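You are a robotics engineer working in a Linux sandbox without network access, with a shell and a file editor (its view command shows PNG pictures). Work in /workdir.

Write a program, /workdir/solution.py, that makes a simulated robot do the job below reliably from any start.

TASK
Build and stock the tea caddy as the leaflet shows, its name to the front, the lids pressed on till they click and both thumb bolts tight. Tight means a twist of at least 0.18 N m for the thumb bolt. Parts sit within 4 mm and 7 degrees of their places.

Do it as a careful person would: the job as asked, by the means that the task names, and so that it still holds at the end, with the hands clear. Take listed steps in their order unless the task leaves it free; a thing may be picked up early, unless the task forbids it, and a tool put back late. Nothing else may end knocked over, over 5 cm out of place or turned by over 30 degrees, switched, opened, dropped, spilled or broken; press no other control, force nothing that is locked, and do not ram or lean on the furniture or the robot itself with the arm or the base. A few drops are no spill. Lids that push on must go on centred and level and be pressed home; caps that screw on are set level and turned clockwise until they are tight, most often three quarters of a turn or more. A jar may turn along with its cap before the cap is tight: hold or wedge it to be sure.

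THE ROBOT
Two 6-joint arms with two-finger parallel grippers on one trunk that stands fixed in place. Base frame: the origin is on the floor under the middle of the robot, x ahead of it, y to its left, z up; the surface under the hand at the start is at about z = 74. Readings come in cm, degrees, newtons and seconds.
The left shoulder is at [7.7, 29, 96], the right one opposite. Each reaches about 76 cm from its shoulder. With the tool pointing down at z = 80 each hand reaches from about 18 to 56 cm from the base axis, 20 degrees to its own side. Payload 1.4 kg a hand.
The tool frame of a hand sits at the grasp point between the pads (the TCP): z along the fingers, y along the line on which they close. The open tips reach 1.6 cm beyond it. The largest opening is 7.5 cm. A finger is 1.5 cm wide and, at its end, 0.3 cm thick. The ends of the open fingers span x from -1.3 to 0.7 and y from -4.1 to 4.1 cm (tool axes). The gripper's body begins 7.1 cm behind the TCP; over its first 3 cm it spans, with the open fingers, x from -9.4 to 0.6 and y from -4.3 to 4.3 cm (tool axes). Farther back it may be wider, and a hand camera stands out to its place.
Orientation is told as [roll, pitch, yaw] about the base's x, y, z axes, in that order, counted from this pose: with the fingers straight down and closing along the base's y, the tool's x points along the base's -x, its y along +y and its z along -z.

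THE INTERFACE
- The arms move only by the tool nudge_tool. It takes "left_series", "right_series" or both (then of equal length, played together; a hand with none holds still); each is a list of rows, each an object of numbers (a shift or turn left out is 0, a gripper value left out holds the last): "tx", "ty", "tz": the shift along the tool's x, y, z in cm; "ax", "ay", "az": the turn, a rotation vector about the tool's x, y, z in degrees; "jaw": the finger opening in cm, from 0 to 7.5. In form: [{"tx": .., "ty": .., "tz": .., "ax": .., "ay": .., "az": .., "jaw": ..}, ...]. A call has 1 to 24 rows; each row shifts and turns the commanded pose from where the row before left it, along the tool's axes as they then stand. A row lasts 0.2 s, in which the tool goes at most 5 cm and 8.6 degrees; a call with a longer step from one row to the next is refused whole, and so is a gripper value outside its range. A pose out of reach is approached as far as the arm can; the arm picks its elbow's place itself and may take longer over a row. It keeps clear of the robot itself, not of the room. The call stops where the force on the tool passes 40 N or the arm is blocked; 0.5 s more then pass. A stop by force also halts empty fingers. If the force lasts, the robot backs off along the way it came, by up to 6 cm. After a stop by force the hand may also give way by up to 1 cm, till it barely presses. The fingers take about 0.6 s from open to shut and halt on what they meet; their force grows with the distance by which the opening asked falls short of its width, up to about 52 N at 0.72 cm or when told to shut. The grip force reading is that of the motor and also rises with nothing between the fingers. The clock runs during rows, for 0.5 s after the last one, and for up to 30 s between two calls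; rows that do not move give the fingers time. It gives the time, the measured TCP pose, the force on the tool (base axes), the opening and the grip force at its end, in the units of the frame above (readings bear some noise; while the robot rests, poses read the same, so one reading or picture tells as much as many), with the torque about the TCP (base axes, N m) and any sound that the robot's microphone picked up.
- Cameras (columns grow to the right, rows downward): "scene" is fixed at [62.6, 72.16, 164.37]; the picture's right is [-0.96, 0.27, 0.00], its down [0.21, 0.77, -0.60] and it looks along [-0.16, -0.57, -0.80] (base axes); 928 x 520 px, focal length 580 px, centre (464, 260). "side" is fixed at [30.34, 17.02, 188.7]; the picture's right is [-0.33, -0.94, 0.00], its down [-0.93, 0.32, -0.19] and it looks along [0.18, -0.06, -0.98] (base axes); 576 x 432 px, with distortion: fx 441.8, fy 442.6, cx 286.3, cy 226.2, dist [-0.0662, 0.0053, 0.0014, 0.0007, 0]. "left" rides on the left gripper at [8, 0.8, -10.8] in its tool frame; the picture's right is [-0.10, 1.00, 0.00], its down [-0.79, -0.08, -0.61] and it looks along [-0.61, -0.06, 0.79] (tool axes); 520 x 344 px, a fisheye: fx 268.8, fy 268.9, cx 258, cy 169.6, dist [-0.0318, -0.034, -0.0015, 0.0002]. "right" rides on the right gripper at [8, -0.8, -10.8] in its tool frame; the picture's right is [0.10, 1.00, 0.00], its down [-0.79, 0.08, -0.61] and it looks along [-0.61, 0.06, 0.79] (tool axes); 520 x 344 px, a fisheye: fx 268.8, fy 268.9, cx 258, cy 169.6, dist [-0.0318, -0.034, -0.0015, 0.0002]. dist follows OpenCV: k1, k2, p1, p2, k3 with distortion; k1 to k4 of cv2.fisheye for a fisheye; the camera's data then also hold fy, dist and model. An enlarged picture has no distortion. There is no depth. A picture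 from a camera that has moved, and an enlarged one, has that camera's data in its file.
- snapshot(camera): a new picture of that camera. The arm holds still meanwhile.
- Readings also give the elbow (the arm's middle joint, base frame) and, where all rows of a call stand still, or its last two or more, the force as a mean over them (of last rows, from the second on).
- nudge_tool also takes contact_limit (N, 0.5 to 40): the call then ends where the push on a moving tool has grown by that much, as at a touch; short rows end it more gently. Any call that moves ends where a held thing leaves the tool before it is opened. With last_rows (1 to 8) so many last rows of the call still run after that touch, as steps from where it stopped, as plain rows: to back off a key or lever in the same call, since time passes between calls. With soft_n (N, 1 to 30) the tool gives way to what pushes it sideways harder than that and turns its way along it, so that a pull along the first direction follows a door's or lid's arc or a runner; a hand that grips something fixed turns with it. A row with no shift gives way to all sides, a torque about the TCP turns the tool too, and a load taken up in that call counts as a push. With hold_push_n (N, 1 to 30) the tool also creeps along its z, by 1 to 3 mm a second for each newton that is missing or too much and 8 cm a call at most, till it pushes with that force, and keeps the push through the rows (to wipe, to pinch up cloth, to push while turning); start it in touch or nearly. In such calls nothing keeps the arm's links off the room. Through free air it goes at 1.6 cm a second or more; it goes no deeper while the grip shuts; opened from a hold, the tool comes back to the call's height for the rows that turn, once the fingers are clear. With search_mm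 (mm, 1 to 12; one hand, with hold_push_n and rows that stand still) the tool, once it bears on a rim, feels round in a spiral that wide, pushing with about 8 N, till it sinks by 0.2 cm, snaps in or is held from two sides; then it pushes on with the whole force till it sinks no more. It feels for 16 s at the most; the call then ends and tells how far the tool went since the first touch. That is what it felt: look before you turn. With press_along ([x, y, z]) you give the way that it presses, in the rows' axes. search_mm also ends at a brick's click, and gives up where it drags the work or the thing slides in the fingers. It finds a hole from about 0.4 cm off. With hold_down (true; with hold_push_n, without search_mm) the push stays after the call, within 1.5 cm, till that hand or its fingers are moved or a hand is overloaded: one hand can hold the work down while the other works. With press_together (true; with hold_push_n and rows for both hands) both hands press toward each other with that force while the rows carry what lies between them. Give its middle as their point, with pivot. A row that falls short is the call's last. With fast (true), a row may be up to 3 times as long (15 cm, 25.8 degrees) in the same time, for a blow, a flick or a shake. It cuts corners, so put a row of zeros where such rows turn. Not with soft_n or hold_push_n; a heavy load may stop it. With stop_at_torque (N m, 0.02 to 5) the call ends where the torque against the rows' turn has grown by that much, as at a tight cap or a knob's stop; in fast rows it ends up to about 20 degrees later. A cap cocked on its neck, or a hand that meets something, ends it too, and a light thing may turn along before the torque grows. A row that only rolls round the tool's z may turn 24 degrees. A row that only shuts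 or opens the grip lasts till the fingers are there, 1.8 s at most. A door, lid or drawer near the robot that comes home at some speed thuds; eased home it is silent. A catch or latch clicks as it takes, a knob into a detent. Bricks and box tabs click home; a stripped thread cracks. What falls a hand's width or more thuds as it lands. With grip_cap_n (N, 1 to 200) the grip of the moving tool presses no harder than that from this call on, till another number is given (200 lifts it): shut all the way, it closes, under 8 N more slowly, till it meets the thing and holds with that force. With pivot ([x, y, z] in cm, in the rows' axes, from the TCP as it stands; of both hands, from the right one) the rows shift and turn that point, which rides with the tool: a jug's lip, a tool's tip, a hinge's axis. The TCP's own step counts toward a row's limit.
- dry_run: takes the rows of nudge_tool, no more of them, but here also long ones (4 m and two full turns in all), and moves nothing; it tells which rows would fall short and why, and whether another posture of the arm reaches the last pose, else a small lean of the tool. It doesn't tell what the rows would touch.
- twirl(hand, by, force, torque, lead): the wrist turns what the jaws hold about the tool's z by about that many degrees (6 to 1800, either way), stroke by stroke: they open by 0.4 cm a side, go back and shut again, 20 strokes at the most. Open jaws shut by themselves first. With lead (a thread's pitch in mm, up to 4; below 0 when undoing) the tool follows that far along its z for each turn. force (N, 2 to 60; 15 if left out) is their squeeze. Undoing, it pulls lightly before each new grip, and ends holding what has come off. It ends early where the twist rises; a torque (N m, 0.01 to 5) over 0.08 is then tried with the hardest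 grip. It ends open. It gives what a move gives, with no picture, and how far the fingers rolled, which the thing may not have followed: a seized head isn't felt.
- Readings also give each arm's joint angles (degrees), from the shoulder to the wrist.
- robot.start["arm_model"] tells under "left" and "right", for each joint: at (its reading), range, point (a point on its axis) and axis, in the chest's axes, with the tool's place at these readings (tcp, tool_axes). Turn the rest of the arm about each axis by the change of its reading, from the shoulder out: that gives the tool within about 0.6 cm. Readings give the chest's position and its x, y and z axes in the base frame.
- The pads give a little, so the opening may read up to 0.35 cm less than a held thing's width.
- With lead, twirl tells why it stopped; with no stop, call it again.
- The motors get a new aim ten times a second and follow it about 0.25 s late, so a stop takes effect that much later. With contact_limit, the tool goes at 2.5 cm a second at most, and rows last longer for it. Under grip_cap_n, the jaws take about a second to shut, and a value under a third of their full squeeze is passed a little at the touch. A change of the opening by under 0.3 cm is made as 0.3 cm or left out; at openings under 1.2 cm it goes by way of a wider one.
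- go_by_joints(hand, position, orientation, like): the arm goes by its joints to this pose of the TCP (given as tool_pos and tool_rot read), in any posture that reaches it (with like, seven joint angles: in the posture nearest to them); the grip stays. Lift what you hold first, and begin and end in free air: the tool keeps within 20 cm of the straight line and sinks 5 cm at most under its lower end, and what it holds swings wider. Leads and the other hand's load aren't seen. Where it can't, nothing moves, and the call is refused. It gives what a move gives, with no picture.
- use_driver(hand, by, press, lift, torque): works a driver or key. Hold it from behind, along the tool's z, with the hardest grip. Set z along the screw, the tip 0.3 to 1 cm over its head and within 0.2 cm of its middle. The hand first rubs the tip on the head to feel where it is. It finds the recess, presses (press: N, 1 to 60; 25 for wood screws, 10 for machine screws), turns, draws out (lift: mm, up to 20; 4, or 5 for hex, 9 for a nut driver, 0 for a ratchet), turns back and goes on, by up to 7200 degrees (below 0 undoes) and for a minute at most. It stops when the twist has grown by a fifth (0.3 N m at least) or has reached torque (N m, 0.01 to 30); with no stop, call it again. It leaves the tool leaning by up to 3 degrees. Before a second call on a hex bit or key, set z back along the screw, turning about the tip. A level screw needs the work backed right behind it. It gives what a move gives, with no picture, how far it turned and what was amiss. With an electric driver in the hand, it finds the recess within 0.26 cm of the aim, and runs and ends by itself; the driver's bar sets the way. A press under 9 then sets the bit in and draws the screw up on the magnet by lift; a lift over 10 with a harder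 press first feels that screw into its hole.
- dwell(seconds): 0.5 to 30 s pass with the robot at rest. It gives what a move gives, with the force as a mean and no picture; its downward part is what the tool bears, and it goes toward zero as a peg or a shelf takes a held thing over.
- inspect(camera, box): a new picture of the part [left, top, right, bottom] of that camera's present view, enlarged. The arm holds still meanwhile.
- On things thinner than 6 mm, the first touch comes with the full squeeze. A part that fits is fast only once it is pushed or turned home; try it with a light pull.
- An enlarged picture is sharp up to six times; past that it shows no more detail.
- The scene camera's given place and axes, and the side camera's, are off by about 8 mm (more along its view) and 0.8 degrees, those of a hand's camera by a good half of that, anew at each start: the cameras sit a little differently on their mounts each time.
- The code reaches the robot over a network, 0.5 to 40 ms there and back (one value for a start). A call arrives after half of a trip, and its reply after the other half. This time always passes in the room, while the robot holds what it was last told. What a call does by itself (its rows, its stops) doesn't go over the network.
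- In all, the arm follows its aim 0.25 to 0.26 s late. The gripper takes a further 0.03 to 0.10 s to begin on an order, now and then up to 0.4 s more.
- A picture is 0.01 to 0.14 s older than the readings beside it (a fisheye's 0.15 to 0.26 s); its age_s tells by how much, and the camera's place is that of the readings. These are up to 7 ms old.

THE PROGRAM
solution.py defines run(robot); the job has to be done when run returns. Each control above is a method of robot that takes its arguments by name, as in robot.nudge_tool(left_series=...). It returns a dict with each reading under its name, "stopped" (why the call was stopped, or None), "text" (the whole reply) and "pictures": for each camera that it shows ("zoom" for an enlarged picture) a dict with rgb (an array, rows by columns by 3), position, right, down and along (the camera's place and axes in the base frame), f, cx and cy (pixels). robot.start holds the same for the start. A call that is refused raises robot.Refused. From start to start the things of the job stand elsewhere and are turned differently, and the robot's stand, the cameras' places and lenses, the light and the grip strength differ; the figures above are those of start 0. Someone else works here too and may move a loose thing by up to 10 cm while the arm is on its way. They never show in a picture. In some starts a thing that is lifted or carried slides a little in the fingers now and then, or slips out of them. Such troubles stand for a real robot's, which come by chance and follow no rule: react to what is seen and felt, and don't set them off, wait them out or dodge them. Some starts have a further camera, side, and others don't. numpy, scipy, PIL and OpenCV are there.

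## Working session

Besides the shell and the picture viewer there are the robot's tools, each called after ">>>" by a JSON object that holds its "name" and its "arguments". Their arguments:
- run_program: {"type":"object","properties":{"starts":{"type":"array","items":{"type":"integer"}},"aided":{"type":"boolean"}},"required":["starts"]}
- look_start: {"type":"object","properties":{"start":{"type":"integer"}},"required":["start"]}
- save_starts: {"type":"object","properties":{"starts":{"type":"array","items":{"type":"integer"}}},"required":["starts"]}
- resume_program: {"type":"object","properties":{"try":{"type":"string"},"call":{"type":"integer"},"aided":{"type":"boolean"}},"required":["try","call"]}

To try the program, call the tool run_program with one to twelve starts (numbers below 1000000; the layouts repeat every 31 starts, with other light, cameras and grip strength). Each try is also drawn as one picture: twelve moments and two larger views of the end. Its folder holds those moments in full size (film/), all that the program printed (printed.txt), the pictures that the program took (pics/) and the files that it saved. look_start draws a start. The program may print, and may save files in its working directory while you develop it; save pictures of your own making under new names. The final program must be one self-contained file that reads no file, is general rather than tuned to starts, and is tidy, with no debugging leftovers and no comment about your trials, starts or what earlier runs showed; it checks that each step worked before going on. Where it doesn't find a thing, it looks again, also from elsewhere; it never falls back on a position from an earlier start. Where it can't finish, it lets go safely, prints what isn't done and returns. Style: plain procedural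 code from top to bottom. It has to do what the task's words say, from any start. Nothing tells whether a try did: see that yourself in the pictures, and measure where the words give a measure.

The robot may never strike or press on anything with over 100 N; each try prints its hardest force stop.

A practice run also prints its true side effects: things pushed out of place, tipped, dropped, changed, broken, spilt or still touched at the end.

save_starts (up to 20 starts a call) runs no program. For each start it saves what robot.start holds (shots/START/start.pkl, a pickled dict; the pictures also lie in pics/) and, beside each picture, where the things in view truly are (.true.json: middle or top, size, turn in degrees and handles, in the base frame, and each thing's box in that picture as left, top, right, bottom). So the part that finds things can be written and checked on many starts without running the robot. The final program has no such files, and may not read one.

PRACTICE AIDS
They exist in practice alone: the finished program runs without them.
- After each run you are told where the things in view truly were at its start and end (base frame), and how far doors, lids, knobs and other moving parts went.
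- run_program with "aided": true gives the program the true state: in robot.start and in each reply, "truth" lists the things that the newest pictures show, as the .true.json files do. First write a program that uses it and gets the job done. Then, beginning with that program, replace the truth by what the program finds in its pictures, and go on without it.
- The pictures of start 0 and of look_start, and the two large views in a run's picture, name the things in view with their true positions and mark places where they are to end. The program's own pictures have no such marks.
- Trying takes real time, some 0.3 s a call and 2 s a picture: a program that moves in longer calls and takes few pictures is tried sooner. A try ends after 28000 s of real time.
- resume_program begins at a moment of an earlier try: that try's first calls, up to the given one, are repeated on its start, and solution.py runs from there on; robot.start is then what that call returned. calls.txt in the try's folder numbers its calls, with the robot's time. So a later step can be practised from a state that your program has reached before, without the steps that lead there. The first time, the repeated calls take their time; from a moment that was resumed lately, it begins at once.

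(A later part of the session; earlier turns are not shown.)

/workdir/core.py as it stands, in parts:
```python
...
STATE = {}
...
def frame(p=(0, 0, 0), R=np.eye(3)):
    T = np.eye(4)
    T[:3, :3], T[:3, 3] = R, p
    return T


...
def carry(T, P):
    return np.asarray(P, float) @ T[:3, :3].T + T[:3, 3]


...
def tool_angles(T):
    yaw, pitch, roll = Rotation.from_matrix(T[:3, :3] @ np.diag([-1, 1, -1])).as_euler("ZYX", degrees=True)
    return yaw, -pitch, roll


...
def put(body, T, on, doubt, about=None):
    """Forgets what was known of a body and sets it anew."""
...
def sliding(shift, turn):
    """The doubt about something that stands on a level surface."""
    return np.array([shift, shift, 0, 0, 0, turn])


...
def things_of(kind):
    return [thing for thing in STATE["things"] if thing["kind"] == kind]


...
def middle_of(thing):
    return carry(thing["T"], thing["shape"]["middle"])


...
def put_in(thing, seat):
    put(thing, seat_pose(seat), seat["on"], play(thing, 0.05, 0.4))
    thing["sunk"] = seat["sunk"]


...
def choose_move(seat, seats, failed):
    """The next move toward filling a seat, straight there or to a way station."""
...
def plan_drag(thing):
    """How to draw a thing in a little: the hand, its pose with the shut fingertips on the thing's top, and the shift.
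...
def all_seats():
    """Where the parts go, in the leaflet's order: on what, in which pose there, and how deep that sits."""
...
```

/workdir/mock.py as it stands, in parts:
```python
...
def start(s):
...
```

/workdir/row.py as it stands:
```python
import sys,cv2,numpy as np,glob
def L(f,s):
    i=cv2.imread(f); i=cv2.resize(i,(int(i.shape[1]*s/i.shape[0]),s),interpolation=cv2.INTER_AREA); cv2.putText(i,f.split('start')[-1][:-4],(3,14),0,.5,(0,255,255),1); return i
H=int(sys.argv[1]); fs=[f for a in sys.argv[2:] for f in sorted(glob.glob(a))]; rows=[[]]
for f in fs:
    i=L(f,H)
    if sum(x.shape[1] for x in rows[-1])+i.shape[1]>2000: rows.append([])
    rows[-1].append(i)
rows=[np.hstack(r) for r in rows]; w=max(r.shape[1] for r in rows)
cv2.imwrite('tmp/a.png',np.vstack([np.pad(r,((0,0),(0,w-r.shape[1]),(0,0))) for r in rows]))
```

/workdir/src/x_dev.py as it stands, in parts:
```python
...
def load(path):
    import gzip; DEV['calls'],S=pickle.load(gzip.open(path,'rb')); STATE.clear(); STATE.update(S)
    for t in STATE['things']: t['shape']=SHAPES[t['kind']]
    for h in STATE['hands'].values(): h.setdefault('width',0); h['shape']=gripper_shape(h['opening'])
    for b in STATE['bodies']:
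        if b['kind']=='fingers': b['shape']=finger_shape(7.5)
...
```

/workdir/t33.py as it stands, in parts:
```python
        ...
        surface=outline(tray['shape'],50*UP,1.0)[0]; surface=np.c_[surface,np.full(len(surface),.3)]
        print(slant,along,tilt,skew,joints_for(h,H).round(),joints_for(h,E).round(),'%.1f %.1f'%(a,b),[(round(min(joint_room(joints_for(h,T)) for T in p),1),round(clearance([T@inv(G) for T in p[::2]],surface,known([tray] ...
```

```bash
cd /workdir; for s in 3 5; do echo == $s; grep -v '  drive' runs/030_start$s/log.txt | sed -n '/TOPPLE/,$p' | cut -c1-210 | head -120; done
```

```text
== 3
76/136 TOPPLE long divider 2.1441229485514195 [ 32.13 -37.02  77.61]
81/151 MARK top_long_divider real 336
85/151   find long divider True [ 32.31 -35.88] [ 32.77 -34.87]
85/151 PLAN long divider 3.1 right [ 1. 10. -2.] [8.5  0.84 1.4 ] direct 4s
89/161 look#10 long divider 0.98  ri0.97/36 si0.99/58 sc0.98/179 d [-0.09 -0.16  0.29  1.59  0.11 -0.26] at [ 36.93 -13.8    0.11  89.18  -0.01  96.68] 
93/164 look#11 long divider 0.99  ri0.99/59 sc0.99/171 si0.99/50 d [ 0.    0.    0.01  0.01 -0.07  0.03] at [ 36.92 -13.82   0.11  89.2   -0.03  96.58] 
97/169   press 2 {} [-0.   -0.01 -0.01] [0.8, -1.1, 4.8]
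102/171 look#12 long divider 0.57 x2 ri0.52/73 si0.50/148 le0.67/109 d [-0.01  0.07  0.06 -0.98  0.61 -0.2 ] at [ 36.73 -14.26   1.23  89.07   0.84  97.3 ] true [ 37.89 -14.22  -0.1 ] yaw -83 tilt 90
107/182 look#13 long divider 0.77  ri0.76/68 si0.79/145 sc0.76/163 d [-0.06  0.03  0.03 -1.32 -0.06  0.07] at [   8.34   -4.31   25.97   35.12   21.67 -151.39] true [ 7.55 -3.93 25.6 ] yaw 28 tilt 43
112/190 look#14 long divider 0.76  le0.52/54 si0.81/146 sc0.71/91 d [-0.03 -0.02 -0.01 -0.06 -0.05 -0.06] at [   8.36   -4.32   25.94   35.02   21.66 -151.41] true [ 7.55 -3.93 25.5 ] yaw 28 tilt 43
115/193 look#15 long divider 0.63 x2 le0.38/87 si0.80/124 d [ 0.01 -0.02  0.01 -0.12  0.02  0.1 ] at [   8.34   -4.31   25.94   34.93   21.61 -151.33] true [ 7.55 -3.93 25.5 ] yaw 28 tilt 43
126/207 look#16 long divider 0.63 x2 le0.53/40 ri0.56/150 si0.75/111 d [ 0.    0.   -0.04 -0.78 -0.13 -0.46] at [   8.36   -4.39   25.99   34.78   21.28 -151.31] true [ 7.56 -4.03 25.5 ] yaw 29 tilt 41
129/214 look#17 long divider 0.62 x2 le0.34/41 ri0.69/167 d [ 0.13 -0.1   0.11 -1.27  0.3   0.24] at [   0.13   -0.28    6.07   -0.94    0.5  -179.72] true [ 0.34 -0.37  6.  ] yaw 0 tilt 1
130/214 look#18 tray 0.94  le0.94/186 d [-0.1   0.04  0.   -0.    0.   -0.02] at [ 0.  0.  0.  0. -0. -0.] 
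137/222 look#19 long divider 0.64 x2 le0.35/41 ri0.71/167 d [ 0.02 -0.02 -0.   -0.23 -0.05  0.07] at [   0.03    0.33    4.55   -0.76   -0.   -179.69] true [0.18 0.22 4.5 ] yaw 0 tilt 1
144/229 look#20 long divider 0.64 x2 le0.37/43 ri0.72/166 d [ 0.02 -0.01 -0.   -0.11 -0.05  0.03] at [  0.02   0.19   4.67  -0.32   0.06 179.98] true [0.09 0.11 4.6 ] yaw 0 tilt 2
147/232 look#21 long divider 0.63 x2 le0.35/43 ri0.71/166 d [ 0.01 -0.01 -0.   -0.04 -0.03  0.03] at [  -0.08    0.06    4.35   -0.17   -0.06 -179.95] true [0.  0.  4.3] yaw 0 tilt 2
153/240 look#22 long divider 0.73  le0.81/50 ri0.60/115 d [-0.03  0.03 -0.03  0.26  0.1   0.12] at [   0.03   -0.03    1.17    0.26    0.1  -179.88] true [0.  0.  1.2] yaw 0 tilt 0
153/240 MARK 0 real 573
153/240 RESULT long divider True
== 5
33/67 TOPPLE black tea 1.7613678137837627 [57.3  -4.37 81.35]
38/81 MARK top_black_tea real 200
42/81   find black tea True [59.78 -8.87] [60.29 -7.18]
42/81 PLAN black tea 2.6 right [119.   9. -20.] [-0.11  0.04  2.  ] direct 3s
50/102 look#4 black tea 0.69  ri0.84/75 le0.80/158 sc0.52/163 d [-0.13  0.15  0.    0.05  0.09  3.66] at [  8.86  17.66   2.5   62.87  70.85 -70.34] 
54/106 look#5 black tea 0.71  ri0.83/88 le0.77/156 sc0.46/78 d [-0.01 -0.1   0.01  0.01  0.03  0.84] at [  8.86  17.67   2.51  64.95  69.3  -68.  ] 
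65/120   register ['right'] False 0.42 of 118
65/120 look#6 black tea 0.70  ri0.70/63 d [-0.27  0.09  0.18 -0.76 -1.02 -0.01] at [  9.16  16.72   4.49  51.2   75.93 -84.57] true [ 7.38 13.19 -1.2 ] yaw -60 tilt 90
67/126 look#7 black tea 0.79  ri0.79/54 d [-0.18  0.1  -0.02  0.88  1.82 -0.02] at [   4.47   -1.35   22.58    5.43   29.8  -168.63] true [ 2.8  -1.06 21.6 ] yaw -6 tilt 30
69/132 look#8 black tea 0.95  le0.95/50 d [-0.08 -0.08 -0.04  0.    0.03  0.  ] at [   4.53   -1.2    22.44    5.48   29.67 -168.48] true [ 2.71 -1.17 21.6 ] yaw -6 tilt 30
71/134 look#9 black tea 0.94  le0.94/64 d [-0.12 -0.06 -0.07 -0.01 -0.1   0.  ] at [   4.68   -1.11   22.36    5.49   29.47 -168.46] true [ 2.71 -1.17 21.6 ] yaw -6 tilt 30
81/146 look#10 black tea 0.91  le0.85/76 sc0.97/132 ri0.87/96 d [ 0.06  0.1   0.04  0.66 -0.06  0.  ] at [   4.57   -1.26   22.19    6.14   29.5  -168.93] true [ 2.72 -1.27 21.5 ] yaw -6 tilt 30
85/152 look#11 black tea 0.85  le0.74/81 ri0.88/63 sc0.93/99 d [ 0.16  0.07  0.25 -0.73 -0.2  -0.01] at [  -8.71    2.71    5.85   -0.47   -0.53 -150.13] true [-8.57  2.76  5.6 ] yaw 15 tilt 1
86/152 look#12 tray 0.91  le0.91/192 d [-0.02 -0.05  0.    0.    0.    0.19] at [0. 0. 0. 0. 0. 0.] 
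94/159 look#13 black tea 0.82  le0.77/81 ri0.87/68 sc0.84/89 d [-0.02 -0.02  0.01 -0.28  0.17  0.  ] at [  -8.67    2.89    4.41   -0.36    0.17 -149.91] true [-8.59  2.96  4.2 ] yaw 15 tilt 0
99/167 look#14 black tea 0.98  le0.98/79 d [-0.07 -0.1  -0.03  0.31 -0.33 -0.  ] at [  -8.7     3.02    1.17    0.31   -0.33 -150.  ] true [-8.7   3.05  1.2 ] yaw 15 tilt 0
99/167 MARK 8 real 372
99/167 RESULT black tea True
99/167 PLAN beaker 0.8 left [15. 20. -0.] [-0.    0.    6.45] direct 0s
101/172 look#15 beaker 0.77  le0.77/95 d [-0.17  0.13  0.    0.    0.   -0.  ] at [-42.18   1.04   0.     0.     0.    94.72] 
103/174 look#16 beaker 0.70  le0.70/121 d [ 0.01 -0.04  0.    0.    0.   -0.  ] at [-42.15   1.07   0.     0.     0.    94.72] 
108/180 look#17 beaker 0.58 x2 le0.58/116 d [ 0.11  0.06  0.    0.28 -0.09  0.  ] at [-42.11   0.83   0.97   0.3    0.41  94.64] true [-41.73   0.87   0.9 ] yaw -88 tilt 1
108/180 TOPPLE beaker 0.2887570000434606 [55.12 44.49 81.03]
113/193 MARK top_beaker real 421
117/193   find beaker False [59.5  41.95] 
123/206   find beaker True [59.5  41.95] [51.6 46.8]
123/206 PLAN beaker 1.4 left [-32.  10.  -1.] [-0.11 -0.    2.  ] direct 1s
128/221 look#18 beaker 0.56 x2 le0.70/58 sc0.51/145 d [-0.11  0.18 -0.02  0.48  0.05  6.42] at [-44.28   4.55   2.41  66.34  68.2  144.93] 
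131/224 look#19 beaker 0.60 x4 le0.60/68 d [ 0.04 -0.07  0.1  -0.45 -0.05 -2.43] at [-44.16   4.58   2.36  59.98  72.84 138.36] 
138/233 look#20 beaker 0.79  le0.79/63 d [ 0.28 -0.03 -0.17 -0.09 -1.53  0.01] at [-43.82   4.16   3.29  43.48  79.7  117.29] true [-41.82   7.58  -0.1 ] yaw 170 tilt 89
142/242 look#21 beaker 0.63 x2 le0.63/55 d [-0.09  0.01 -0.05  0.03 -0.25  0.  ] at [ 3.17 -0.87 22.89  8.09 23.44 22.2 ] true [ 4.5  -0.91 22.3 ] yaw 22 tilt 153
144/247 look#22 beaker 0.33 x2 ri0.33/89 d [-0.17  0.   -0.07  0.07  0.39 -0.  ] at [ 2.96 -0.92 22.96  8.22 23.67 22.36] true [ 4.5  -0.91 22.3 ] yaw 22 tilt 153
148/258 look#23 beaker 0.77  le0.77/41 d [ 0.07  0.    0.05 -0.18  0.31  0.  ] at [ 3.6  -0.73 23.2   8.24 23.69  2.52] true [ 4.93 -1.28 22.7 ] yaw 2 tilt 153
150/264 look#24 beaker 0.21 x2 ri0.21/77 d [ 0.03 -0.07  0.03  0.13 -0.02 -0.  ] at [ 3.65 -0.8  23.24  8.43 23.66  2.58] true [ 4.93 -1.28 22.7 ] yaw 2 tilt 153
154/275 look#25 beaker 0.86  le0.86/55 d [ 0.01 -0.02  0.   -0.16  0.03 -0.  ] at [ 2.47 -1.01 23.11 20.82 41.82 49.29] true [ 4.75 -0.39 21.9 ] yaw 50 tilt 131
156/281   register ['right'] False 0.00 of 0
156/281 look#26 beaker 0.40 x2 ri0.40/78 d [-0.07 -0.11 -0.02  0.14 -0.04 -0.  ] at [ 2.51 -1.15 23.17 21.07 41.72 49.37] true [ 4.75 -0.39 21.9 ] yaw 50 tilt 131
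160/293   register ['left'] True 0.58 of 70
160/293 look#27 beaker 0.82  le0.82/46 d [ 0.01 -0.    0.01 -0.14  0.17  0.  ] at [ 3.4  -0.8  23.32  0.34 26.19 -4.33] true [ 4.8  -0.99 22.8 ] yaw -5 tilt 152
163/305 look#28 beaker 0.18 x2 ri0.18/73 d [-0.14 -0.05 -0.07  0.06 -0.02 -0.  ] at [ 3.17 -0.75 23.36  0.54 26.08 -4.23] true [ 4.8  -0.89 22.8 ] yaw -5 tilt 152
167/313 look#29 beaker 0.82  le0.82/64 d [ 0.01 -0.   -0.    0.15 -0.23 -0.  ] at [-43.69   4.56   3.94  72.22  60.7  148.37] true [-41.55   7.91   0.4 ] yaw 157 tilt 89
173/318 look#30 beaker 0.75  le0.75/64 d [-0.01 -0.   -0.01 -0.    0.03 -0.  ] at [-44.08   4.77   2.7   71.6   60.59 147.83] true [-42.16   8.06  -0.8 ] yaw 157 tilt 89
178/324 look#31 beaker 0.73  le0.73/62 d [ 0.05  0.26 -0.    0.    0.   -0.1 ] at [-44.36   4.88   2.21  72.43  60.22 148.68] 
182/324   find beaker True [51.72 47.  ] [51.68 47.05]
182/324 PLAN beaker 1.4 left [-36.   9.  20.] [-0.11 -0.    2.  ] direct 1s
188/341 look#32 beaker 0.59 x2 le0.83/55 sc0.50/146 d [ 0.05  0.21 -0.07  0.56 -0.11 -5.9 ] at [-44.63   4.91   2.31  72.34  60.18 147.47] 
191/344 look#33 beaker 0.70 x3 le0.70/63 d [ 0.05  0.01  0.06 -0.15 -0.12  0.17] at [-44.63   4.94   2.27  71.93  60.26 147.07] 
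200/355 look#34 beaker 0.75  le0.75/51 d [-0.   -0.05  0.1  -0.38 -0.79  0.01] at [-44.16   4.52   4.11  70.86  61.15 146.33] true [-42.04   7.77   0.5 ] yaw 156 tilt 89
203/363 look#35 beaker 0.95  le0.95/33 d [-0.   -0.01  0.01 -0.33  0.08  0.  ] at [ 2.73 -1.16 22.57 -1.83 27.99 -4.77] true [ 4.02 -1.15 21.9 ] yaw -9 tilt 150
205/368 look#36 beaker 0.25 x2 ri0.25/77 d [-0.16 -0.12 -0.08 -0.23  0.53  0.01] at [ 2.51 -1.35 22.61 -2.07 28.53 -4.77] true [ 4.12 -1.15 21.9 ] yaw -9 tilt 150
209/380 look#37 beaker 0.83  le0.83/42 d [-0.07 -0.   -0.06  0.22 -0.35  0.  ] at [ 2.83 -1.14 23.11  6.99 24.1  21.2 ] true [ 4.12 -1.15 22.5 ] yaw 17 tilt 152
211/385   register ['right'] False 0.00 of 0
211/385 look#38 beaker 0.31 x2 ri0.31/64 d [ 0.03 -0.07  0.02  0.1   0.09 -0.  ] at [ 2.93 -1.27 23.07  7.09 24.18 21.24] true [ 4.12 -1.15 22.5 ] yaw 17 tilt 152
215/398 look#39 beaker 0.90  le0.90/43 d [ 0.05  0.    0.03 -0.05  0.28 -0.  ] at [  2.81  -1.87  23.55 -21.15  42.78  19.53] true [ 4.33 -0.12 22.3 ] yaw 13 tilt 130
217/403 look#40 beaker 0.29 x2 ri0.29/60 d [-0.08 -0.06 -0.11  0.12 -0.1  -0.  ] at [  2.72  -2.02  23.62 -20.95  42.73  19.76] true [ 4.32 -0.02 22.3 ] yaw 14 tilt 130
221/416   register ['left'] True 0.58 of 71
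221/416 look#41 beaker 0.87  le0.87/32 d [ 0.01 -0.01  0.01 -0.24  0.24  0.  ] at [ 2.94 -0.69 23.58 -0.51 26.73 -4.94] true [ 4.3  -0.93 23.  ] yaw -9 tilt 151
224/427 look#42 beaker 0.19 x2 ri0.19/73 d [-0.17 -0.06 -0.09  0.09 -0.04  0.  ] at [ 2.65 -0.69 23.61 -0.36 26.65 -4.9 ] true [ 4.29 -0.83 23.1 ] yaw -9 tilt 151
228/436 look#43 beaker 0.75  le0.75/51 d [ 0.01 -0.01  0.01  0.09 -0.04  0.  ] at [-44.06   4.87   3.98  57.74  73.21 133.87] true [-41.97   8.17   0.5 ] yaw -125 tilt 89
234/441 look#44 beaker 0.76  le0.76/51 d [-0.   -0.   -0.01  0.04  0.02  0.  ] at [-44.26   5.05   2.86  62.02  70.82 139.52] true [-42.39   8.34  -0.5 ] yaw -156 tilt 89
239/446 look#45 beaker 0.66  le0.66/66 d [ 0.14  0.4  -0.    0.   -0.   -0.04] at [-44.82   5.13   2.19  61.69  71.02 139.04] 
243/446   find beaker False [51.9  47.38] 
250/464   find beaker True [51.9  47.38] [51.96 47.79]
250/464 PLAN beaker 2.3 left [-38.  30.   4.] [-0.25  0.    2.01] direct 1s
256/477 look#46 beaker 0.44 x2 le0.64/59 sc0.37/150 si0.41/80 d [-0.44 -0.28  0.13 -1.59  2.08 -5.32] at [-45.02   5.1    2.47 -71.35  67.18 -30.54] 
260/477   find beaker True [51.94 47.86] [52.06 47.21]
260/477 PLAN beaker 2.5 left [-34.  10.   5.] [-0.11 -0.    2.  ] direct 1s
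263/485 look#47 beaker 0.94 x3 le0.94/52 d [-0.01  0.1  -0.15 -0.08 -0.04 -2.88] at [-44.86   5.23   1.88  35.88  81.75 106.42] 
266/488 look#48 beaker 0.80 x3 le0.80/61 d [-0.01  0.04  0.02  0.1  -0.01 -0.12] at [-44.86   5.23   1.89  34.68  82.14 104.87] 
272/496 look#49 beaker 0.82  le0.82/55 d [-0.15 -0.04 -0.04 -0.16  0.19  0.  ] at [-44.62   4.73   3.47  34.52  82.96 105.03] true [-42.56   8.02   0.1 ] yaw -33 tilt 89
276/505 look#50 beaker 0.82  le0.82/45 d [-0.08  0.   -0.05  0.05 -0.19 -0.  ] at [ 2.91 -0.85 22.92  8.04 24.5  22.03] true [ 4.2  -0.94 22.3 ] yaw 9 tilt 152
278/510   register ['right'] False 1.00 of 4
278/510 look#51 beaker 0.26 x2 ri0.26/83 d [ 0.   -0.02  0.    0.11 -0.04 -0.  ] at [ 2.96 -0.86 22.96  8.21 24.42 21.94] true [ 4.3  -0.93 22.4 ] yaw 9 tilt 152
282/522   register ['left'] True 0.49 of 58
282/522 look#52 beaker 0.78  le0.78/38 d [ 0.05 -0.    0.03 -0.23  0.27 -0.  ] at [  3.03  -0.87  23.68  -7.21  24.64 -12.27] true [ 4.49 -0.81 23.2 ] yaw -25 tilt 152
284/528 look#53 beaker 0.24 x2 ri0.24/77 d [-0.09 -0.11 -0.05 -0.24  0.54  0.  ] at [  2.86  -0.98  23.73  -7.36  25.15 -12.18] true [ 4.38 -0.72 23.2 ] yaw -25 tilt 152
288/539 look#54 beaker 0.91  le0.91/47 d [-0.   -0.01 -0.01  0.05 -0.08  0.  ] at [ 2.06 -1.39 23.48 19.97 42.75 48.81] true [ 4.38 -0.72 22.2 ] yaw 34 tilt 131
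290/545   register ['right'] False 0.00 of 0
290/545 look#55 beaker 0.40 x2 ri0.40/78 d [-0.03 -0.11  0.01  0.13 -0.06 -0.01] at [ 2.13 -1.55 23.49 20.14 42.68 48.85] true [ 4.39 -0.82 22.2 ] yaw 34 tilt 131
294/557 look#56 beaker 0.82  le0.82/36 d [ 0.02  0.01  0.01 -0.05  0.11 -0.  ] at [ 2.96 -0.47 23.36  7.72 24.    2.82] true [ 4.31 -1.03 22.8 ] yaw -10 tilt 152
297/568 look#57 beaker 0.18 x2 ri0.18/77 d [-0.14  0.09 -0.08  0.02  0.01  0.  ] at [ 2.76 -0.2  23.42  7.8  23.98  3.08] true [ 4.31 -1.03 22.9 ] yaw -10 tilt 152
301/577 look#58 beaker 0.82  le0.82/55 d [ 0.01 -0.01 -0.    0.12 -0.07  0.01] at [-44.23   5.27   3.62  50.08  75.6  123.36] true [-42.2    8.45   0.2 ] yaw -28 tilt 90
307/582 look#59 beaker 0.80  le0.80/49 d [-0.   -0.    0.01 -0.02  0.09  0.  ] at [-44.87   5.52   2.34  52.52  73.92 126.69] true [-42.93   8.79  -0.9 ] yaw -24 tilt 90
312/588 look#60 beaker 0.78  le0.78/65 d [-0.1   0.6  -0.    0.    0.    0.03] at [-45.28   5.75   2.02  53.15  74.01 127.28] 
316/588   find beaker False [52.38 47.71] 
323/605   find beaker True [52.37 47.69] [52.4 48.3]
323/605 PLAN beaker 3.1 left [-41.  50.   6.] [-0.26 -0.    2.01] direct 1s
329/618   register ['side'] False 1.00 of 2
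329/618 look#61 beaker 0.83 x3 le0.83/43 d [-0.27 -0.45  0.13 -2.25  0.9  -0.45] at [-45.45   5.47   2.23  50.45  76.42 124.6 ] 
333/621   register ['side'] False 1.00 of 6
333/621 look#62 beaker 0.59 x4 le0.59/60 d [ 0.02  0.01 -0.06 -0.12 -0.28 -0.12] at [-45.49   5.4    2.21  47.02  77.69 120.36] 
334/621 PLAN beaker 3.1 left [-34.  20.   4.] [-0.2  -0.    1.99] direct 4s
337/631 look#63 beaker 0.56 x2 le0.62/49 sc0.53/108 d [ 0.   -0.1  -0.04  0.39 -1.95  0.02] at [-42.08  11.93   2.49 -72.38  65.83 149.28] 
340/634 look#64 beaker 0.62 x2 le0.73/120 sc0.48/90 d [ 0.01 -0.02 -0.07 -0.13 -0.35  0.02] at [-42.07  12.     2.48 -68.05  68.39 155.15] 
341/634 PLAN beaker 3.6 left [-29.  -9.  24.] [-0.05 -0.02  2.  ] direct 3s
344/642 look#65 beaker 0.50 x2 le0.64/53 sc0.45/152 d [ 0.11  0.14 -0.03  1.23 -1.18 -0.3 ] at [-45.74   5.49   2.41  58.71  73.37 134.39] 
347/645 look#66 beaker 0.73 x3 le0.73/61 d [ 0.02 -0.12 -0.11 -0.27 -0.09  0.03] at [-45.69   5.32   2.38  57.47  73.92 133.03] 
354/653   register ['left'] False 1.00 of 2
354/653 look#67 beaker 0.76  le0.76/44 d [ 0.2   0.07  0.23 -0.1  -0.35 -0.  ] at [-45.59   5.38   3.44  55.1   75.19 130.25] true [-43.23   8.77  -0.1 ] yaw -31 tilt 90
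358/663 look#68 beaker 0.94  le0.94/33 d [-0.36 -0.15 -0.09 -0.21  1.29  0.  ] at [ 3.24 -0.56 23.01  4.41  9.75 -0.58] true [ 3.81 -1.07 22.7 ] yaw -21 tilt 169
360/668 look#69 beaker 0.22 x2 ri0.22/68 d [-0.07 -0.06 -0.01  0.02 -0.04  0.  ] at [ 3.1  -0.58 23.09  4.52  9.7  -0.47] true [ 3.81 -1.07 22.8 ] yaw -21 tilt 169
364/680 look#70 beaker 0.85  le0.85/37 d [ 0.12  0.04 -0.02  0.4  -0.87 -0.  ] at [  3.06  -0.89  23.02 -10.52  27.86  -8.22] true [ 4.67 -0.6  22.5 ] yaw -30 tilt 149
366/686   register ['right'] False 0.00 of 0
366/686 look#71 beaker 0.13 x2 ri0.13/48 d [-0.05 -0.01 -0.03  0.02 -0.1   0.  ] at [  3.02  -0.87  23.08 -10.44  27.82  -8.21] true [ 4.67 -0.6  22.5 ] yaw -30 tilt 149
370/698 look#72 beaker 0.91  le0.91/25 d [ 0.04  0.05  0.1  -0.78  1.77 -0.01] at [  3.7   -0.49  23.12   3.8   10.78 -20.71] true [ 4.02 -1.15 22.9 ] yaw -41 tilt 169
372/704 look#73 beaker 0.17 x2 ri0.17/61 d [-0.16 -0.07 -0.06  0.32 -0.58  0.01] at [  3.45  -0.49  23.08   4.09  10.19 -20.69] true [ 4.02 -1.15 22.8 ] yaw -41 tilt 169
376/716   register ['left'] True 0.49 of 57
376/716 look#74 beaker 0.81  le0.81/24 d [ 0.12  0.08  0.07 -0.22  0.25  0.  ] at [  3.88  -1.02  23.36  -9.62   5.89 -30.8 ] true [ 4.09 -0.85 23.1 ] yaw -51 tilt 170
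378/722 look#75 beaker 0.29 x2 ri0.29/65 d [ 0.01 -0.05 -0.01  0.09 -0.12 -0.  ] at [  3.83  -1.06  23.4   -9.5    5.82 -30.77] true [ 4.08 -0.75 23.1 ] yaw -51 tilt 170
382/730 look#76 beaker 0.81  le0.81/43 d [ 0.14  0.03 -0.03  0.99 -2.21  0.  ] at [-45.36   5.17   3.86  47.64  78.5  119.99] true [-42.89   8.29   0.5 ] yaw -29 tilt 90
388/735   register ['left'] False 0.00 of 0
388/735 look#77 beaker 0.77  le0.77/44 d [ 0.03  0.    0.01  0.03  0.05 -0.  ] at [-45.47   5.51   2.89  78.33  62.04 161.32] true [-43.32   8.66  -0.5 ] yaw -34 tilt 88
393/740 look#78 beaker 0.61  le0.61/64 d [ 0.24  0.98 -0.    0.   -0.   -0.12] at [-46.53   6.2    2.32  73.72  65.05 155.03] 
397/740   find beaker True [52.88 48.82] [52.86 48.98]
397/740 PLAN beaker 3.2 left [-36.  10.   9.] [-0.11 -0.    2.  ] direct 1s
403/751 look#79 beaker 0.47 x4 le0.72/55 sc0.39/152 d [-0.03  0.27 -0.02  0.1   0.26 -0.37] at [-47.     6.27   2.37  68.27  65.11 143.43] 
407/751   find beaker True [52.81 48.96] [52.91 48.9 ]
407/751 PLAN beaker 3.6 left [-46.  38.  20.] [-0.27 -0.    2.01] direct 1s
411/759   register ['side'] False 0.00 of 0
411/759 look#80 beaker 0.45 x2 le0.64/47 sc0.39/150 d [-0.21  0.3  -0.15  1.35  0.5   2.43] at [-47.01   6.07   2.36  74.36  56.79 147.31] 
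```

```bash
cd /workdir; d=runs/030_start5/ov; python3 row.py 420 $d/019_0.jpg $d/022_0.jpg $d/018_1.jpg; cp tmp/a.png tmp/b.png; python3 row.py 420 $d/047_0.jpg $d/064_0.jpg;  grep -v '  drive' runs/030_start5/log.txt | sed -n '/RESULT beaker/,$p' | cut -c1-210 | head -60
```

```text
424/769 RESULT beaker False
424/769 PLAN lid 0.7 left [ 0. 10.  0.] [0.   0.   2.26] direct 1s
426/777 look#83 lid 0.85  le0.85/42 d [-0.01  0.04  0.    0.    0.    0.  ] at [-25.88 -13.12   0.     0.     0.    94.85] 
428/779 look#84 lid 0.85  le0.85/54 d [-0.    0.01  0.    0.    0.    0.  ] at [-25.9  -13.15   0.     0.     0.    94.86] 
433/784 look#85 lid 0.86  le0.86/41 d [ 0.02 -0.    0.01 -0.04 -0.71  0.  ] at [-25.95 -12.96   1.66   0.07  -1.47  94.88] 
433/784 TOPPLE lid 0.1572872662622168 [57.62 -1.73 83.31]
438/798 MARK top_lid real 1752
442/798   find lid False [59.63 -2.79] 
449/817   find lid False [59.63 -2.79] 
455/831   find lid False [59.63 -2.79] 
459/844   find lid False [59.63 -2.79] 
463/854   find lid False [59.63 -2.79] 
467/864   find lid False [59.63 -2.79] 
471/877   find lid False [59.63 -2.79] 
475/888   find lid False [59.63 -2.79] 
479/898   find lid False [59.63 -2.79] 
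479/898 PLAN lid 1.0 left [45.  5.  0.] [0.   0.   2.21] direct 1s
481/906   find lid False [59.63 -2.79] 
483/911 look#86 lid 0.88  le0.88/39 d [-0.08  0.02  0.    0.    0.    0.  ] at [-35.35 -18.71   0.     0.     0.    94.74] 
485/913 look#87 lid 0.82  le0.82/53 d [-0.01 -0.01  0.    0.    0.    0.  ] at [-35.34 -18.71   0.     0.     0.    94.73] 
490/918 look#88 lid 0.89  le0.89/45 d [ 0.    0.01  0.08  1.05 -1.05  0.  ] at [-35.52 -18.36   1.72   1.43  -1.72  94.77] 
495/925 look#89 lid 0.66  le0.87/42 ri0.53/36 sc0.60/68 d [ 0.02  0.02  0.   -0.34  0.12 -0.  ] at [-8.75  3.36 10.72 -0.16  0.3  30.39] 
496/925 look#90 black tea 0.91  le0.91/274 d [-0.01 -0.01  0.   -0.12  0.01  0.  ] at [  -8.71    3.05    1.2    -0.12    0.01 -150.  ] true [-8.7   3.05  1.2 ] yaw 15 tilt 0
504/932 look#91 lid 0.78 x3 le0.85/35 sc0.73/42 d [-0.01 -0.01  0.01  0.14 -0.18 -0.  ] at [-8.72  2.79  8.58 -0.02  0.06 30.  ] 
512/939 look#92 lid 0.66 x3 le0.90/38 sc0.51/62 d [ 0.    0.    0.01 -0.25  0.13  0.  ] at [-8.68  3.09  9.03 -0.09  0.24 30.01] 
515/945   press 10 {} [ 0.02  0.01 -0.08] [2.1, -0.5, 7.0]
516/946   press 18 {} [ 0.02  0.03 -0.21] [2.4, -0.1, 13.7]
517/946   TEXT nudge_tool heard: snap
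517/948   press 28 {} [ 0.   -0.   -0.24] [0.3, -0.1, 20.0]
522/954 look#93 lid 0.82  le0.82/48 d [ 0.01  0.02 -0.04 -0.3   0.32  0.  ] at [-8.69  3.06  7.98  0.01  0.6  30.  ] 
522/954 MARK 12 real 2046
522/954 RESULT lid True
```

View /workdir/tmp/b.png

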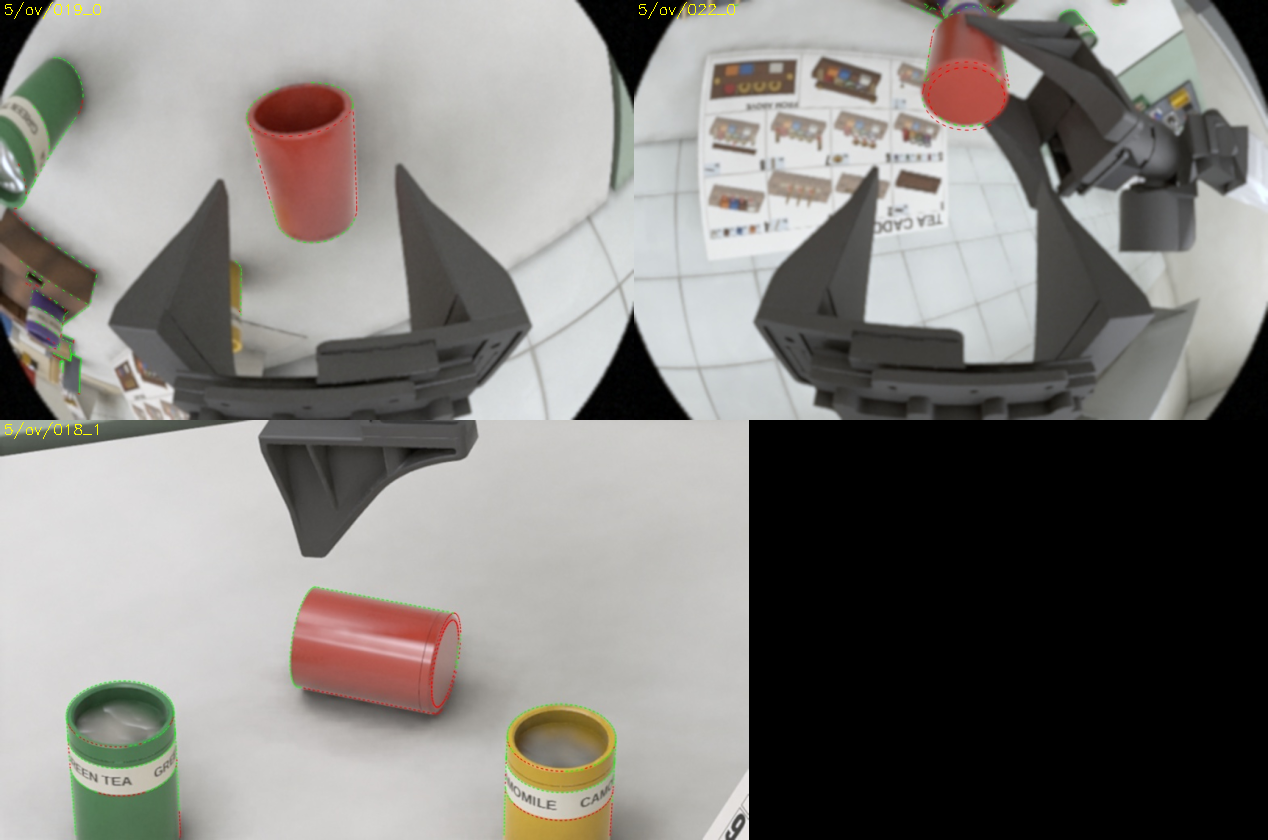

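View /workdir/tmp/a.png

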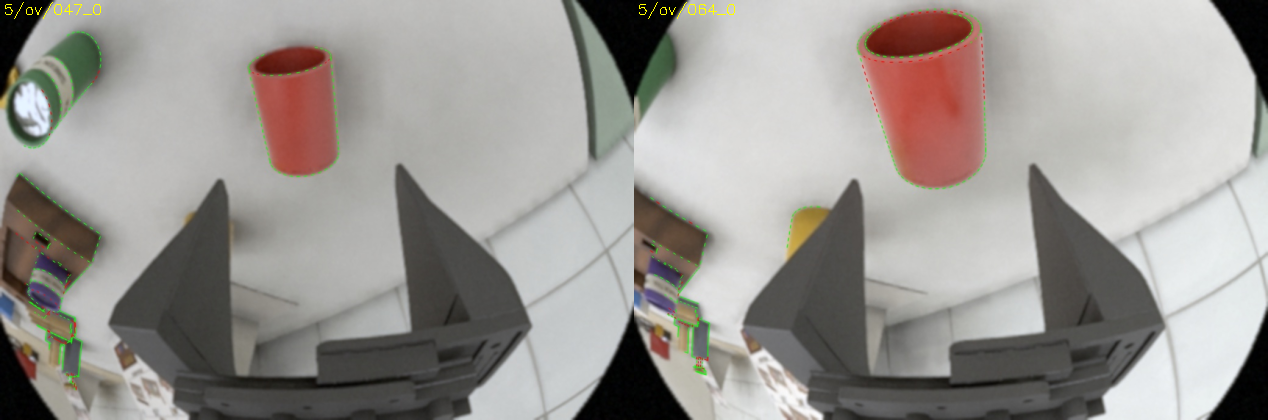

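```bash
cd /workdir; ls runs/030_start5/film | head -30; ls runs/030_start5/pics | tail -30 | tr '\n' ' '; cat replay.py
```

```text
00_0s.png
01_47s.png
02_102s.png
03_142s.png
04_206s.png
05_281s.png
06_434s.png
07_564s.png
08_676s.png
09_753s.png
10_831s.png
11_965s.png
522_right.json 522_right.png 524_left.json 524_left.png 526_left.json 526_left.png 531_left.json 531_left.png 535_left.json 535_left.png 536_zoom.json 536_zoom.png 537_zoom.json 537_zoom.png 538_left.json 538_left.png 544_left.json 544_left.png 545_zoom.json 545_zoom.png 546_zoom.json 546_zoom.png 552_left.json 552_left.png 553_zoom.json 553_zoom.png 554_zoom.json 554_zoom.png 564_left.json 564_left.png """replay.py run_dir [from_look to_look]: reruns the recorded filter operations with the present core."""
import sys,os
src=open('/workdir/core.py').read()
for ch in os.environ.get('CH','').split('&&'):
    if ch: a,b=ch.split('=>'); assert a in src,a; src=src.replace(a,b)
exec(src); exec(open('/workdir/src/x_dev.py').read())
def unpacked(r): return dict(r,pictures={n:dict(p,rgb=cv2.imdecode(p['rgb'],cv2.IMREAD_UNCHANGED)) for n,p in r['pictures'].items()})
class Fake:
    def __getattr__(s,n):
        def f(**k):
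            for i,(m,c,r) in enumerate(s.left):
                if m==n and c==k.get('camera'):
                    del s.left[i]
                    if r.get('truth'): DEV['truth']=r['truth']
                    return unpacked(r)
            raise KeyError((n,k.get('camera')))
        return f
fake=Fake(); VIEWS={}
def side_views(hand,focus):
    out=[]
    for m,c,r in list(fake.left):
        if m=='inspect':
            cam=STATE['cameras'][c]; put(cam,cam['on']['T'],cam['on'],VIEW_DOUBT,frame(focus.mean(0))); out.append(make_view(fake.inspect(camera=c)['pictures']['zoom'],cam))
    return out
def decode(x):
    if isinstance(x,tuple) and len(x)==2 and isinstance(x[0],str): return STATE['bodies'][x[1]] if x[0]=='body' else VIEWS.get(x[1]) or START_VIEWS[0]
    if isinstance(x,dict): return {k:decode(v) for k,v in x.items()}
    if isinstance(x,list): return [decode(v) for v in x]
    return x
def replay(d,out,hook=None,last=10**9,ov=None,mark=os.environ.get('MARK','survey')):
    f=open(d+'/rec.pkl','rb'); op=pickle.load(f); fake.start=unpacked(op['start']); DEV.update(depth=1,n=0,log=open(out,'w'),ovdir='/workdir/tmp/'); os.makedirs('/workdir/tmp/ov',exist_ok=True)
    first=0
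    if mark and os.path.exists(d+f'/state_{mark}.pkl'): load(d+f'/state_{mark}.pkl'); STATE['robot']=fake; first=DEV['calls']
    elif op['path']: load(op['path']); STATE['robot']=fake; take_readings(fake.start)
    else: set_up(fake)
    starts={n:c['whole'] for n,c in STATE['cameras'].items()}
    while True:
        try: op=pickle.load(f)
        except EOFError: break
        if op['looks']>=last: break
        if op['calls']<first or op['calls']==first and first and op['name'] in ('put','loosen','search','put_in'): continue
        DEV['calls'],DEV['n']=op['calls'],op['looks']; DEV['ov']=bool(ov) and ov[0]<=op['looks']+1<=ov[1]; fake.left=list(op['replies'])
        for t,(s,dn,l) in zip(STATE['things'],op['flags']): t.update(sunk=s,done=dn)
        for h,(ho,p) in zip(STATE['hands'].values(),op['hands']): h.update(holds=decode(ho),parked=p)
        if op['name']=='calibrate_camera': START_VIEWS[:]=[starts[decode(op['args'][0])['side']]]
        a,k=decode(op['args']),decode(op['kw'])
        for h,w in zip(STATE['hands'].values(),op.get('widths',())): h['width']=w
        if op['name']=='take_hold' and 'widths' not in op: a[0]['width']=GRIPS[a[1]['kind']][0]
        try: r=globals()[op['name']](*a,**k)
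        except Dropped: r=None
        if op['name']=='take_view':
            VIEWS[op['n']]=r
            for n in [n for n in VIEWS if n<op['n']-12]: del VIEWS[n]
        if hook: hook(op,a,r)
START_VIEWS=[None]
if __name__=='__main__':
    a=[int(x) for x in sys.argv[2:]]; replay(sys.argv[1],'/workdir/tmp/replay_%s.txt'%os.path.basename(sys.argv[1].rstrip('/')),last=a[1] if a else 10**9,ov=a)
```

View /workdir/runs/030_start5/film.png

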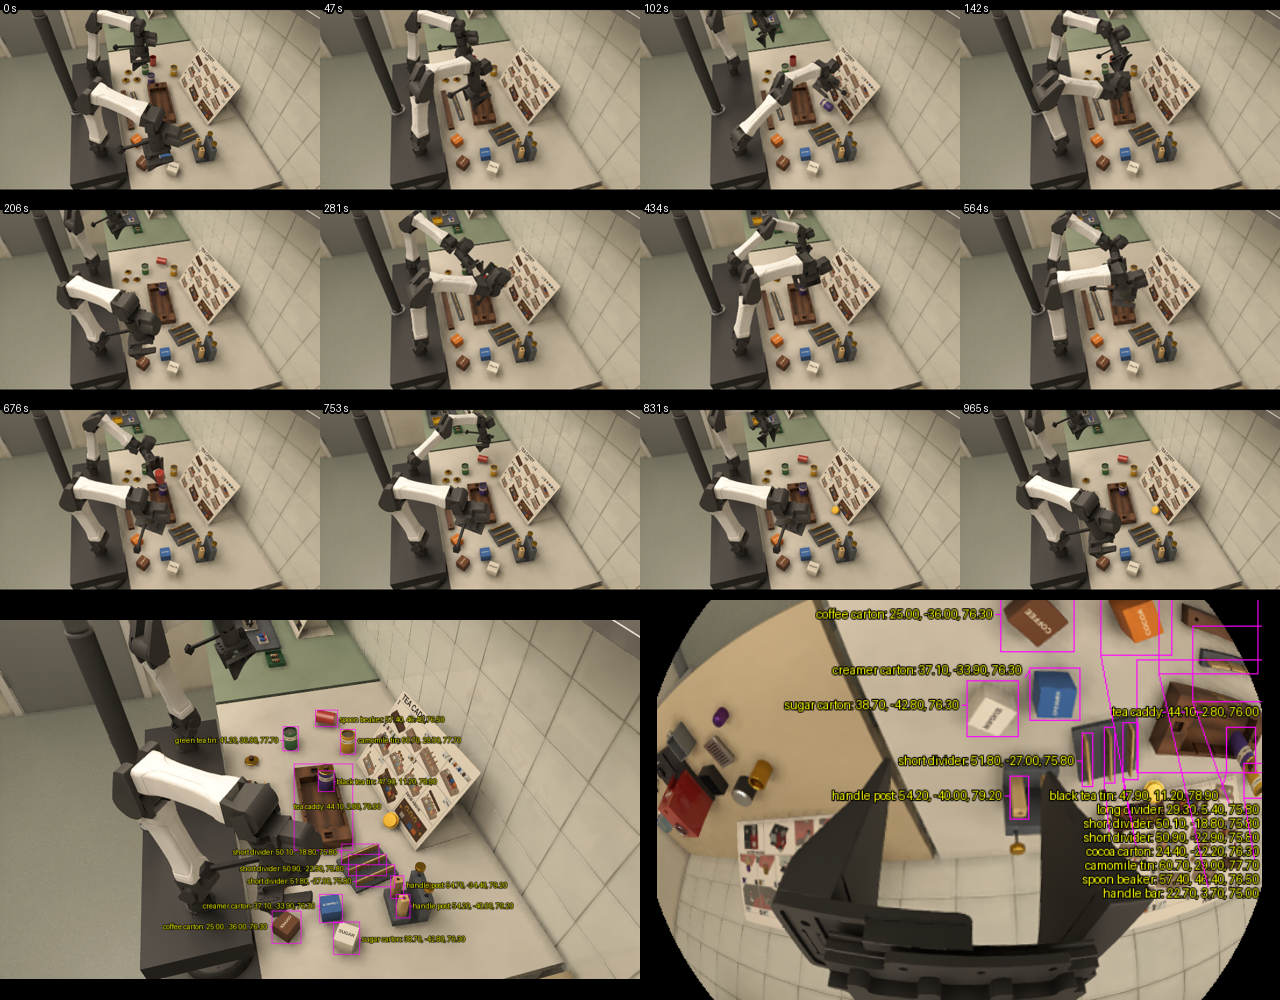

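```bash
cd /workdir; cat crop.py; ls runs/030_start5/pics | grep png | awk -F_ '$1>470 && $1<505' | tr '\n' ' '; python3 - <<'EOF'
import pickle,cv2,numpy as np
f=open('runs/030_start5/rec.pkl','rb'); ims=[]
while True:
    try: op=pickle.load(f)
    except EOFError: break
    if 438<=op.get('calls',-1)<=465 and op['name']=='take_view':
        for n,c,r in op['replies']:
            p=list(r['pictures'].values())[0]; im=cv2.imdecode(p['rgb'],1)
            R=np.c_[p['right'],p['down'],p['along']]; q=(np.array([61,-3,75.])-p['position'])@R
            if p.get('model')=='fisheye': rr=np.hypot(*q[:2]); uv=q[:2]/rr*np.arctan2(rr,q[2])*p['f']
            else: uv=q[:2]/q[2]*p['f']
            uv=uv+[p['cx'],p['cy']]
            ims.append(cv2.resize(cv2.getRectSubPix(im,(100,100),tuple(map(float,uv))),None,fx=3,fy=3,interpolation=cv2.INTER_CUBIC)[...,::-1])
ims=ims[:12]+[0*ims[0]]*(12-len(ims))
cv2.imwrite('tmp/a.png',np.vstack([np.hstack(ims[i:i+4]) for i in (0,4,8)]))
EOF
```

```text
"""crop.py run mark look... : enlarged overlays round the thing of these looks."""
import sys
exec(open('/workdir/replay.py').read().split("if __name__")[0])
want=[int(x) for x in sys.argv[3:]]; tiles=[]
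_l=look
def look(hand,thing,*a,**k):
    s=_l(hand,thing,*a,**k)
    if DEV['n'] in want:
        c=carry(thing['T'],(thing['shape']['low']+thing['shape']['high'])/2); size=max(thing['shape']['high']-thing['shape']['low'])
        for v in DEV['last'][0]:
            px=v['focal'][0]/norm(c-v['camera']['T'][:3,3])*min(size,14)*1.5; sc=480/px
            for things in ([],[thing]):
                im=drawing(v,things,whole_scene(),sc,(c,480)); cv2.putText(im,'%d %.2f'%(DEV['n'],s),(3,14),0,.5,(0,255,255),1); tiles.append(im)
    return s
import json
n0=max([0]+[int(l.split('look#')[1].split()[0]) for l in open(sys.argv[1]+'/log.txt').read().split('MARK '+sys.argv[2]+' ')[0].split('\n') if 'look#' in l])
replay(sys.argv[1],'/workdir/tmp/crop.txt',last=max(want),mark=sys.argv[2])
tiles+=[0*tiles[0]]*(-len(tiles)%4); cv2.imwrite('/workdir/tmp/a.png',np.vstack([np.hstack(tiles[i:i+4]) for i in range(0,len(tiles),4)]))
473_left.png 479_scene.png 480_right.png 481_left.png 482_side.png 486_left.png 487_right.png 488_scene.png 489_side.png 492_left.png 493_right.png 494_scene.png 495_side.png 498_left.png 499_right.png 502_left.png 503_right.png 
```

View /workdir/tmp/a.png

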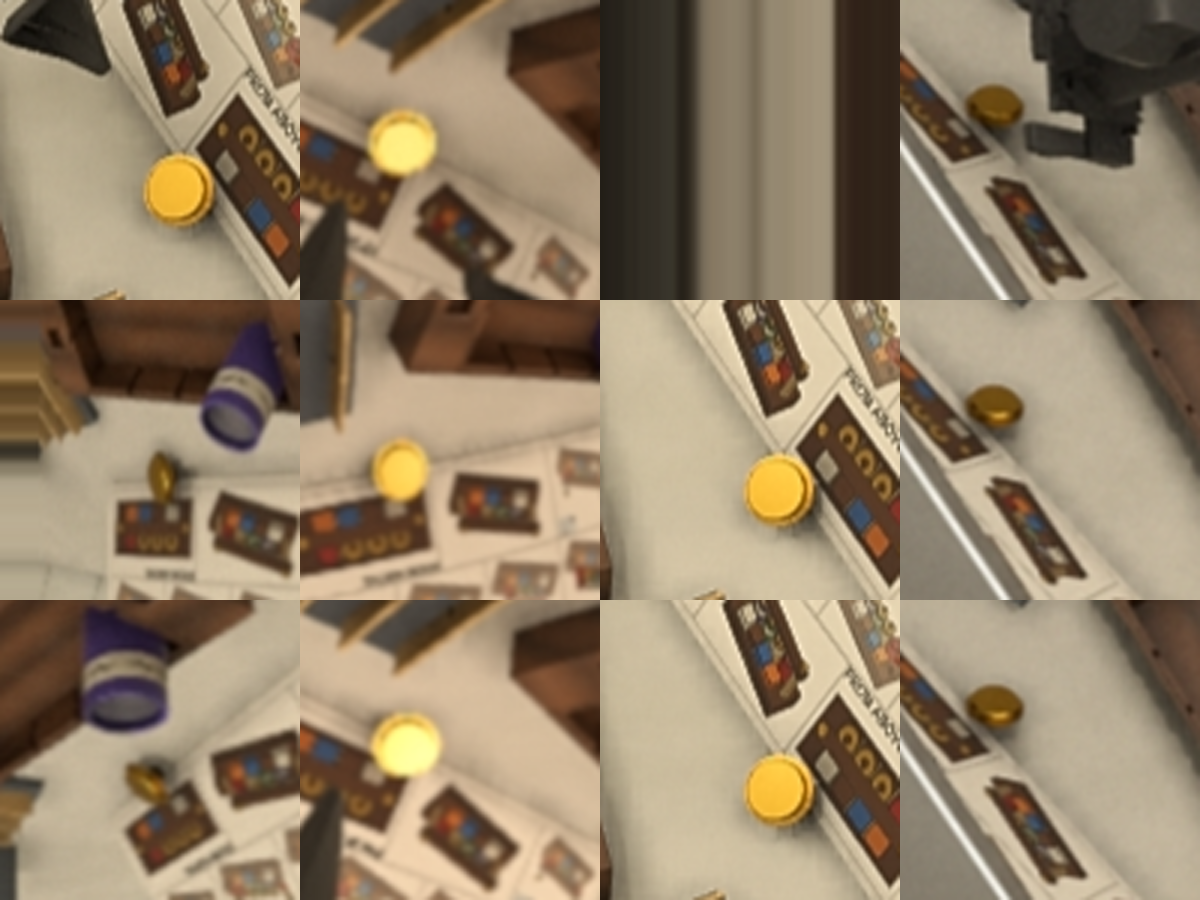

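```bash
cd /workdir; grep -c leant runs/030_start0/log.txt; grep leant runs/030_start0/log.txt; cat > t35.py <<'EOF'
import sys; sys.argv=sys.argv[:1]; __name__='x'
exec(open('mock.py').read())
start(0); seats=all_seats()
for seat in seats[:6]:
    t=[t for t in things_of(seat['kind']) if not t['done']][0]; put_in(t,seat); t['done']=True
thing=things_of('creamer')[0]; hand=STATE['hands']['right']; T0=thing['T']; print(T0[:3,3])
for d in np.arange(0,9,.7):
    put(thing,frame((-d,0,0))@T0,None,sliding(.1,.1)); m=choose_move(seats[6],seats,[]); p=plan_drag(thing); print('%.1f %.1f'%(d,m['cost']),np.round(tool_angles(m['H'])) if 'H' in m else '',m.get('seat') is seats[6],(np.round(tool_angles(p[1])),carry(p[1],[0,0,1.65])-middle_of(thing),p[2]) if p else None)
EOF
python3 t35.py
```

```text
2
56/126   TEXT nudge_tool the right forearm leant on something, up to 10 N
57/130   TEXT nudge_tool the right forearm leant on something, up to 8 N
[ 81.46 -28.87  74.  ]
0.0 inf  True (array([-95.,  14.,  64.]), array([0. , 0. , 2.3]), array([-3.2 , -0.05, -0.  ]))
0.7 inf  True (array([ 96.,  14., -64.]), array([0.4 , 0.01, 2.3 ]), array([-3.2 , -0.05, -0.  ]))
1.4 inf  True (array([ 96.,  14., -64.]), array([1.2 , 0.02, 2.3 ]), array([-3.2 , -0.05, -0.  ]))
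2.1 inf  True (array([ 96.,  14., -64.]), array([1.6 , 0.02, 2.3 ]), array([-3.2 , -0.05, -0.  ]))
2.8 inf  True (array([ 72.,  42., -63.]), array([1.6 , 0.02, 2.3 ]), array([-3.2 , -0.05, -0.  ]))
3.5 6.0 [17. 60. -0.] True (array([-78.,  40.,  57.]), array([1.6 , 0.03, 2.3 ]), array([-3.2 , -0.05, -0.  ]))
4.2 5.4 [17. 60. -0.] True (array([ 80.,  40., -57.]), array([1.6 , 0.03, 2.3 ]), array([-3.2 , -0.05, -0.  ]))
4.9 4.9 [25. 60. -0.] True (array([ 80.,  40., -57.]), array([1.6 , 0.03, 2.3 ]), array([-3.2 , -0.05, -0.  ]))
5.6 4.5 [25. 60. -0.] True (array([ 68.,  40., -57.]), array([1.6 , 0.03, 2.3 ]), array([-3.2 , -0.05, -0.  ]))
6.3 4.1 [25. 60. -0.] True (array([ 1., 60.,  0.]), array([1.6 , 0.03, 2.3 ]), array([-3.2 , -0.05, -0.  ]))
7.0 3.9 [25. 60. -0.] True (array([ 1., 60.,  0.]), array([1.6 , 0.03, 2.3 ]), array([-3.2 , -0.05, -0.  ]))
7.7 3.4 [35. 60.  0.] True (array([ 1., 60., -0.]), array([1.6 , 0.03, 2.3 ]), array([-3.2 , -0.05, -0.  ]))
8.4 3.3 [35. 60.  0.] True (array([13., 60.,  0.]), array([1.6 , 0.03, 2.3 ]), array([-3.2 , -0.05, -0.  ]))
```

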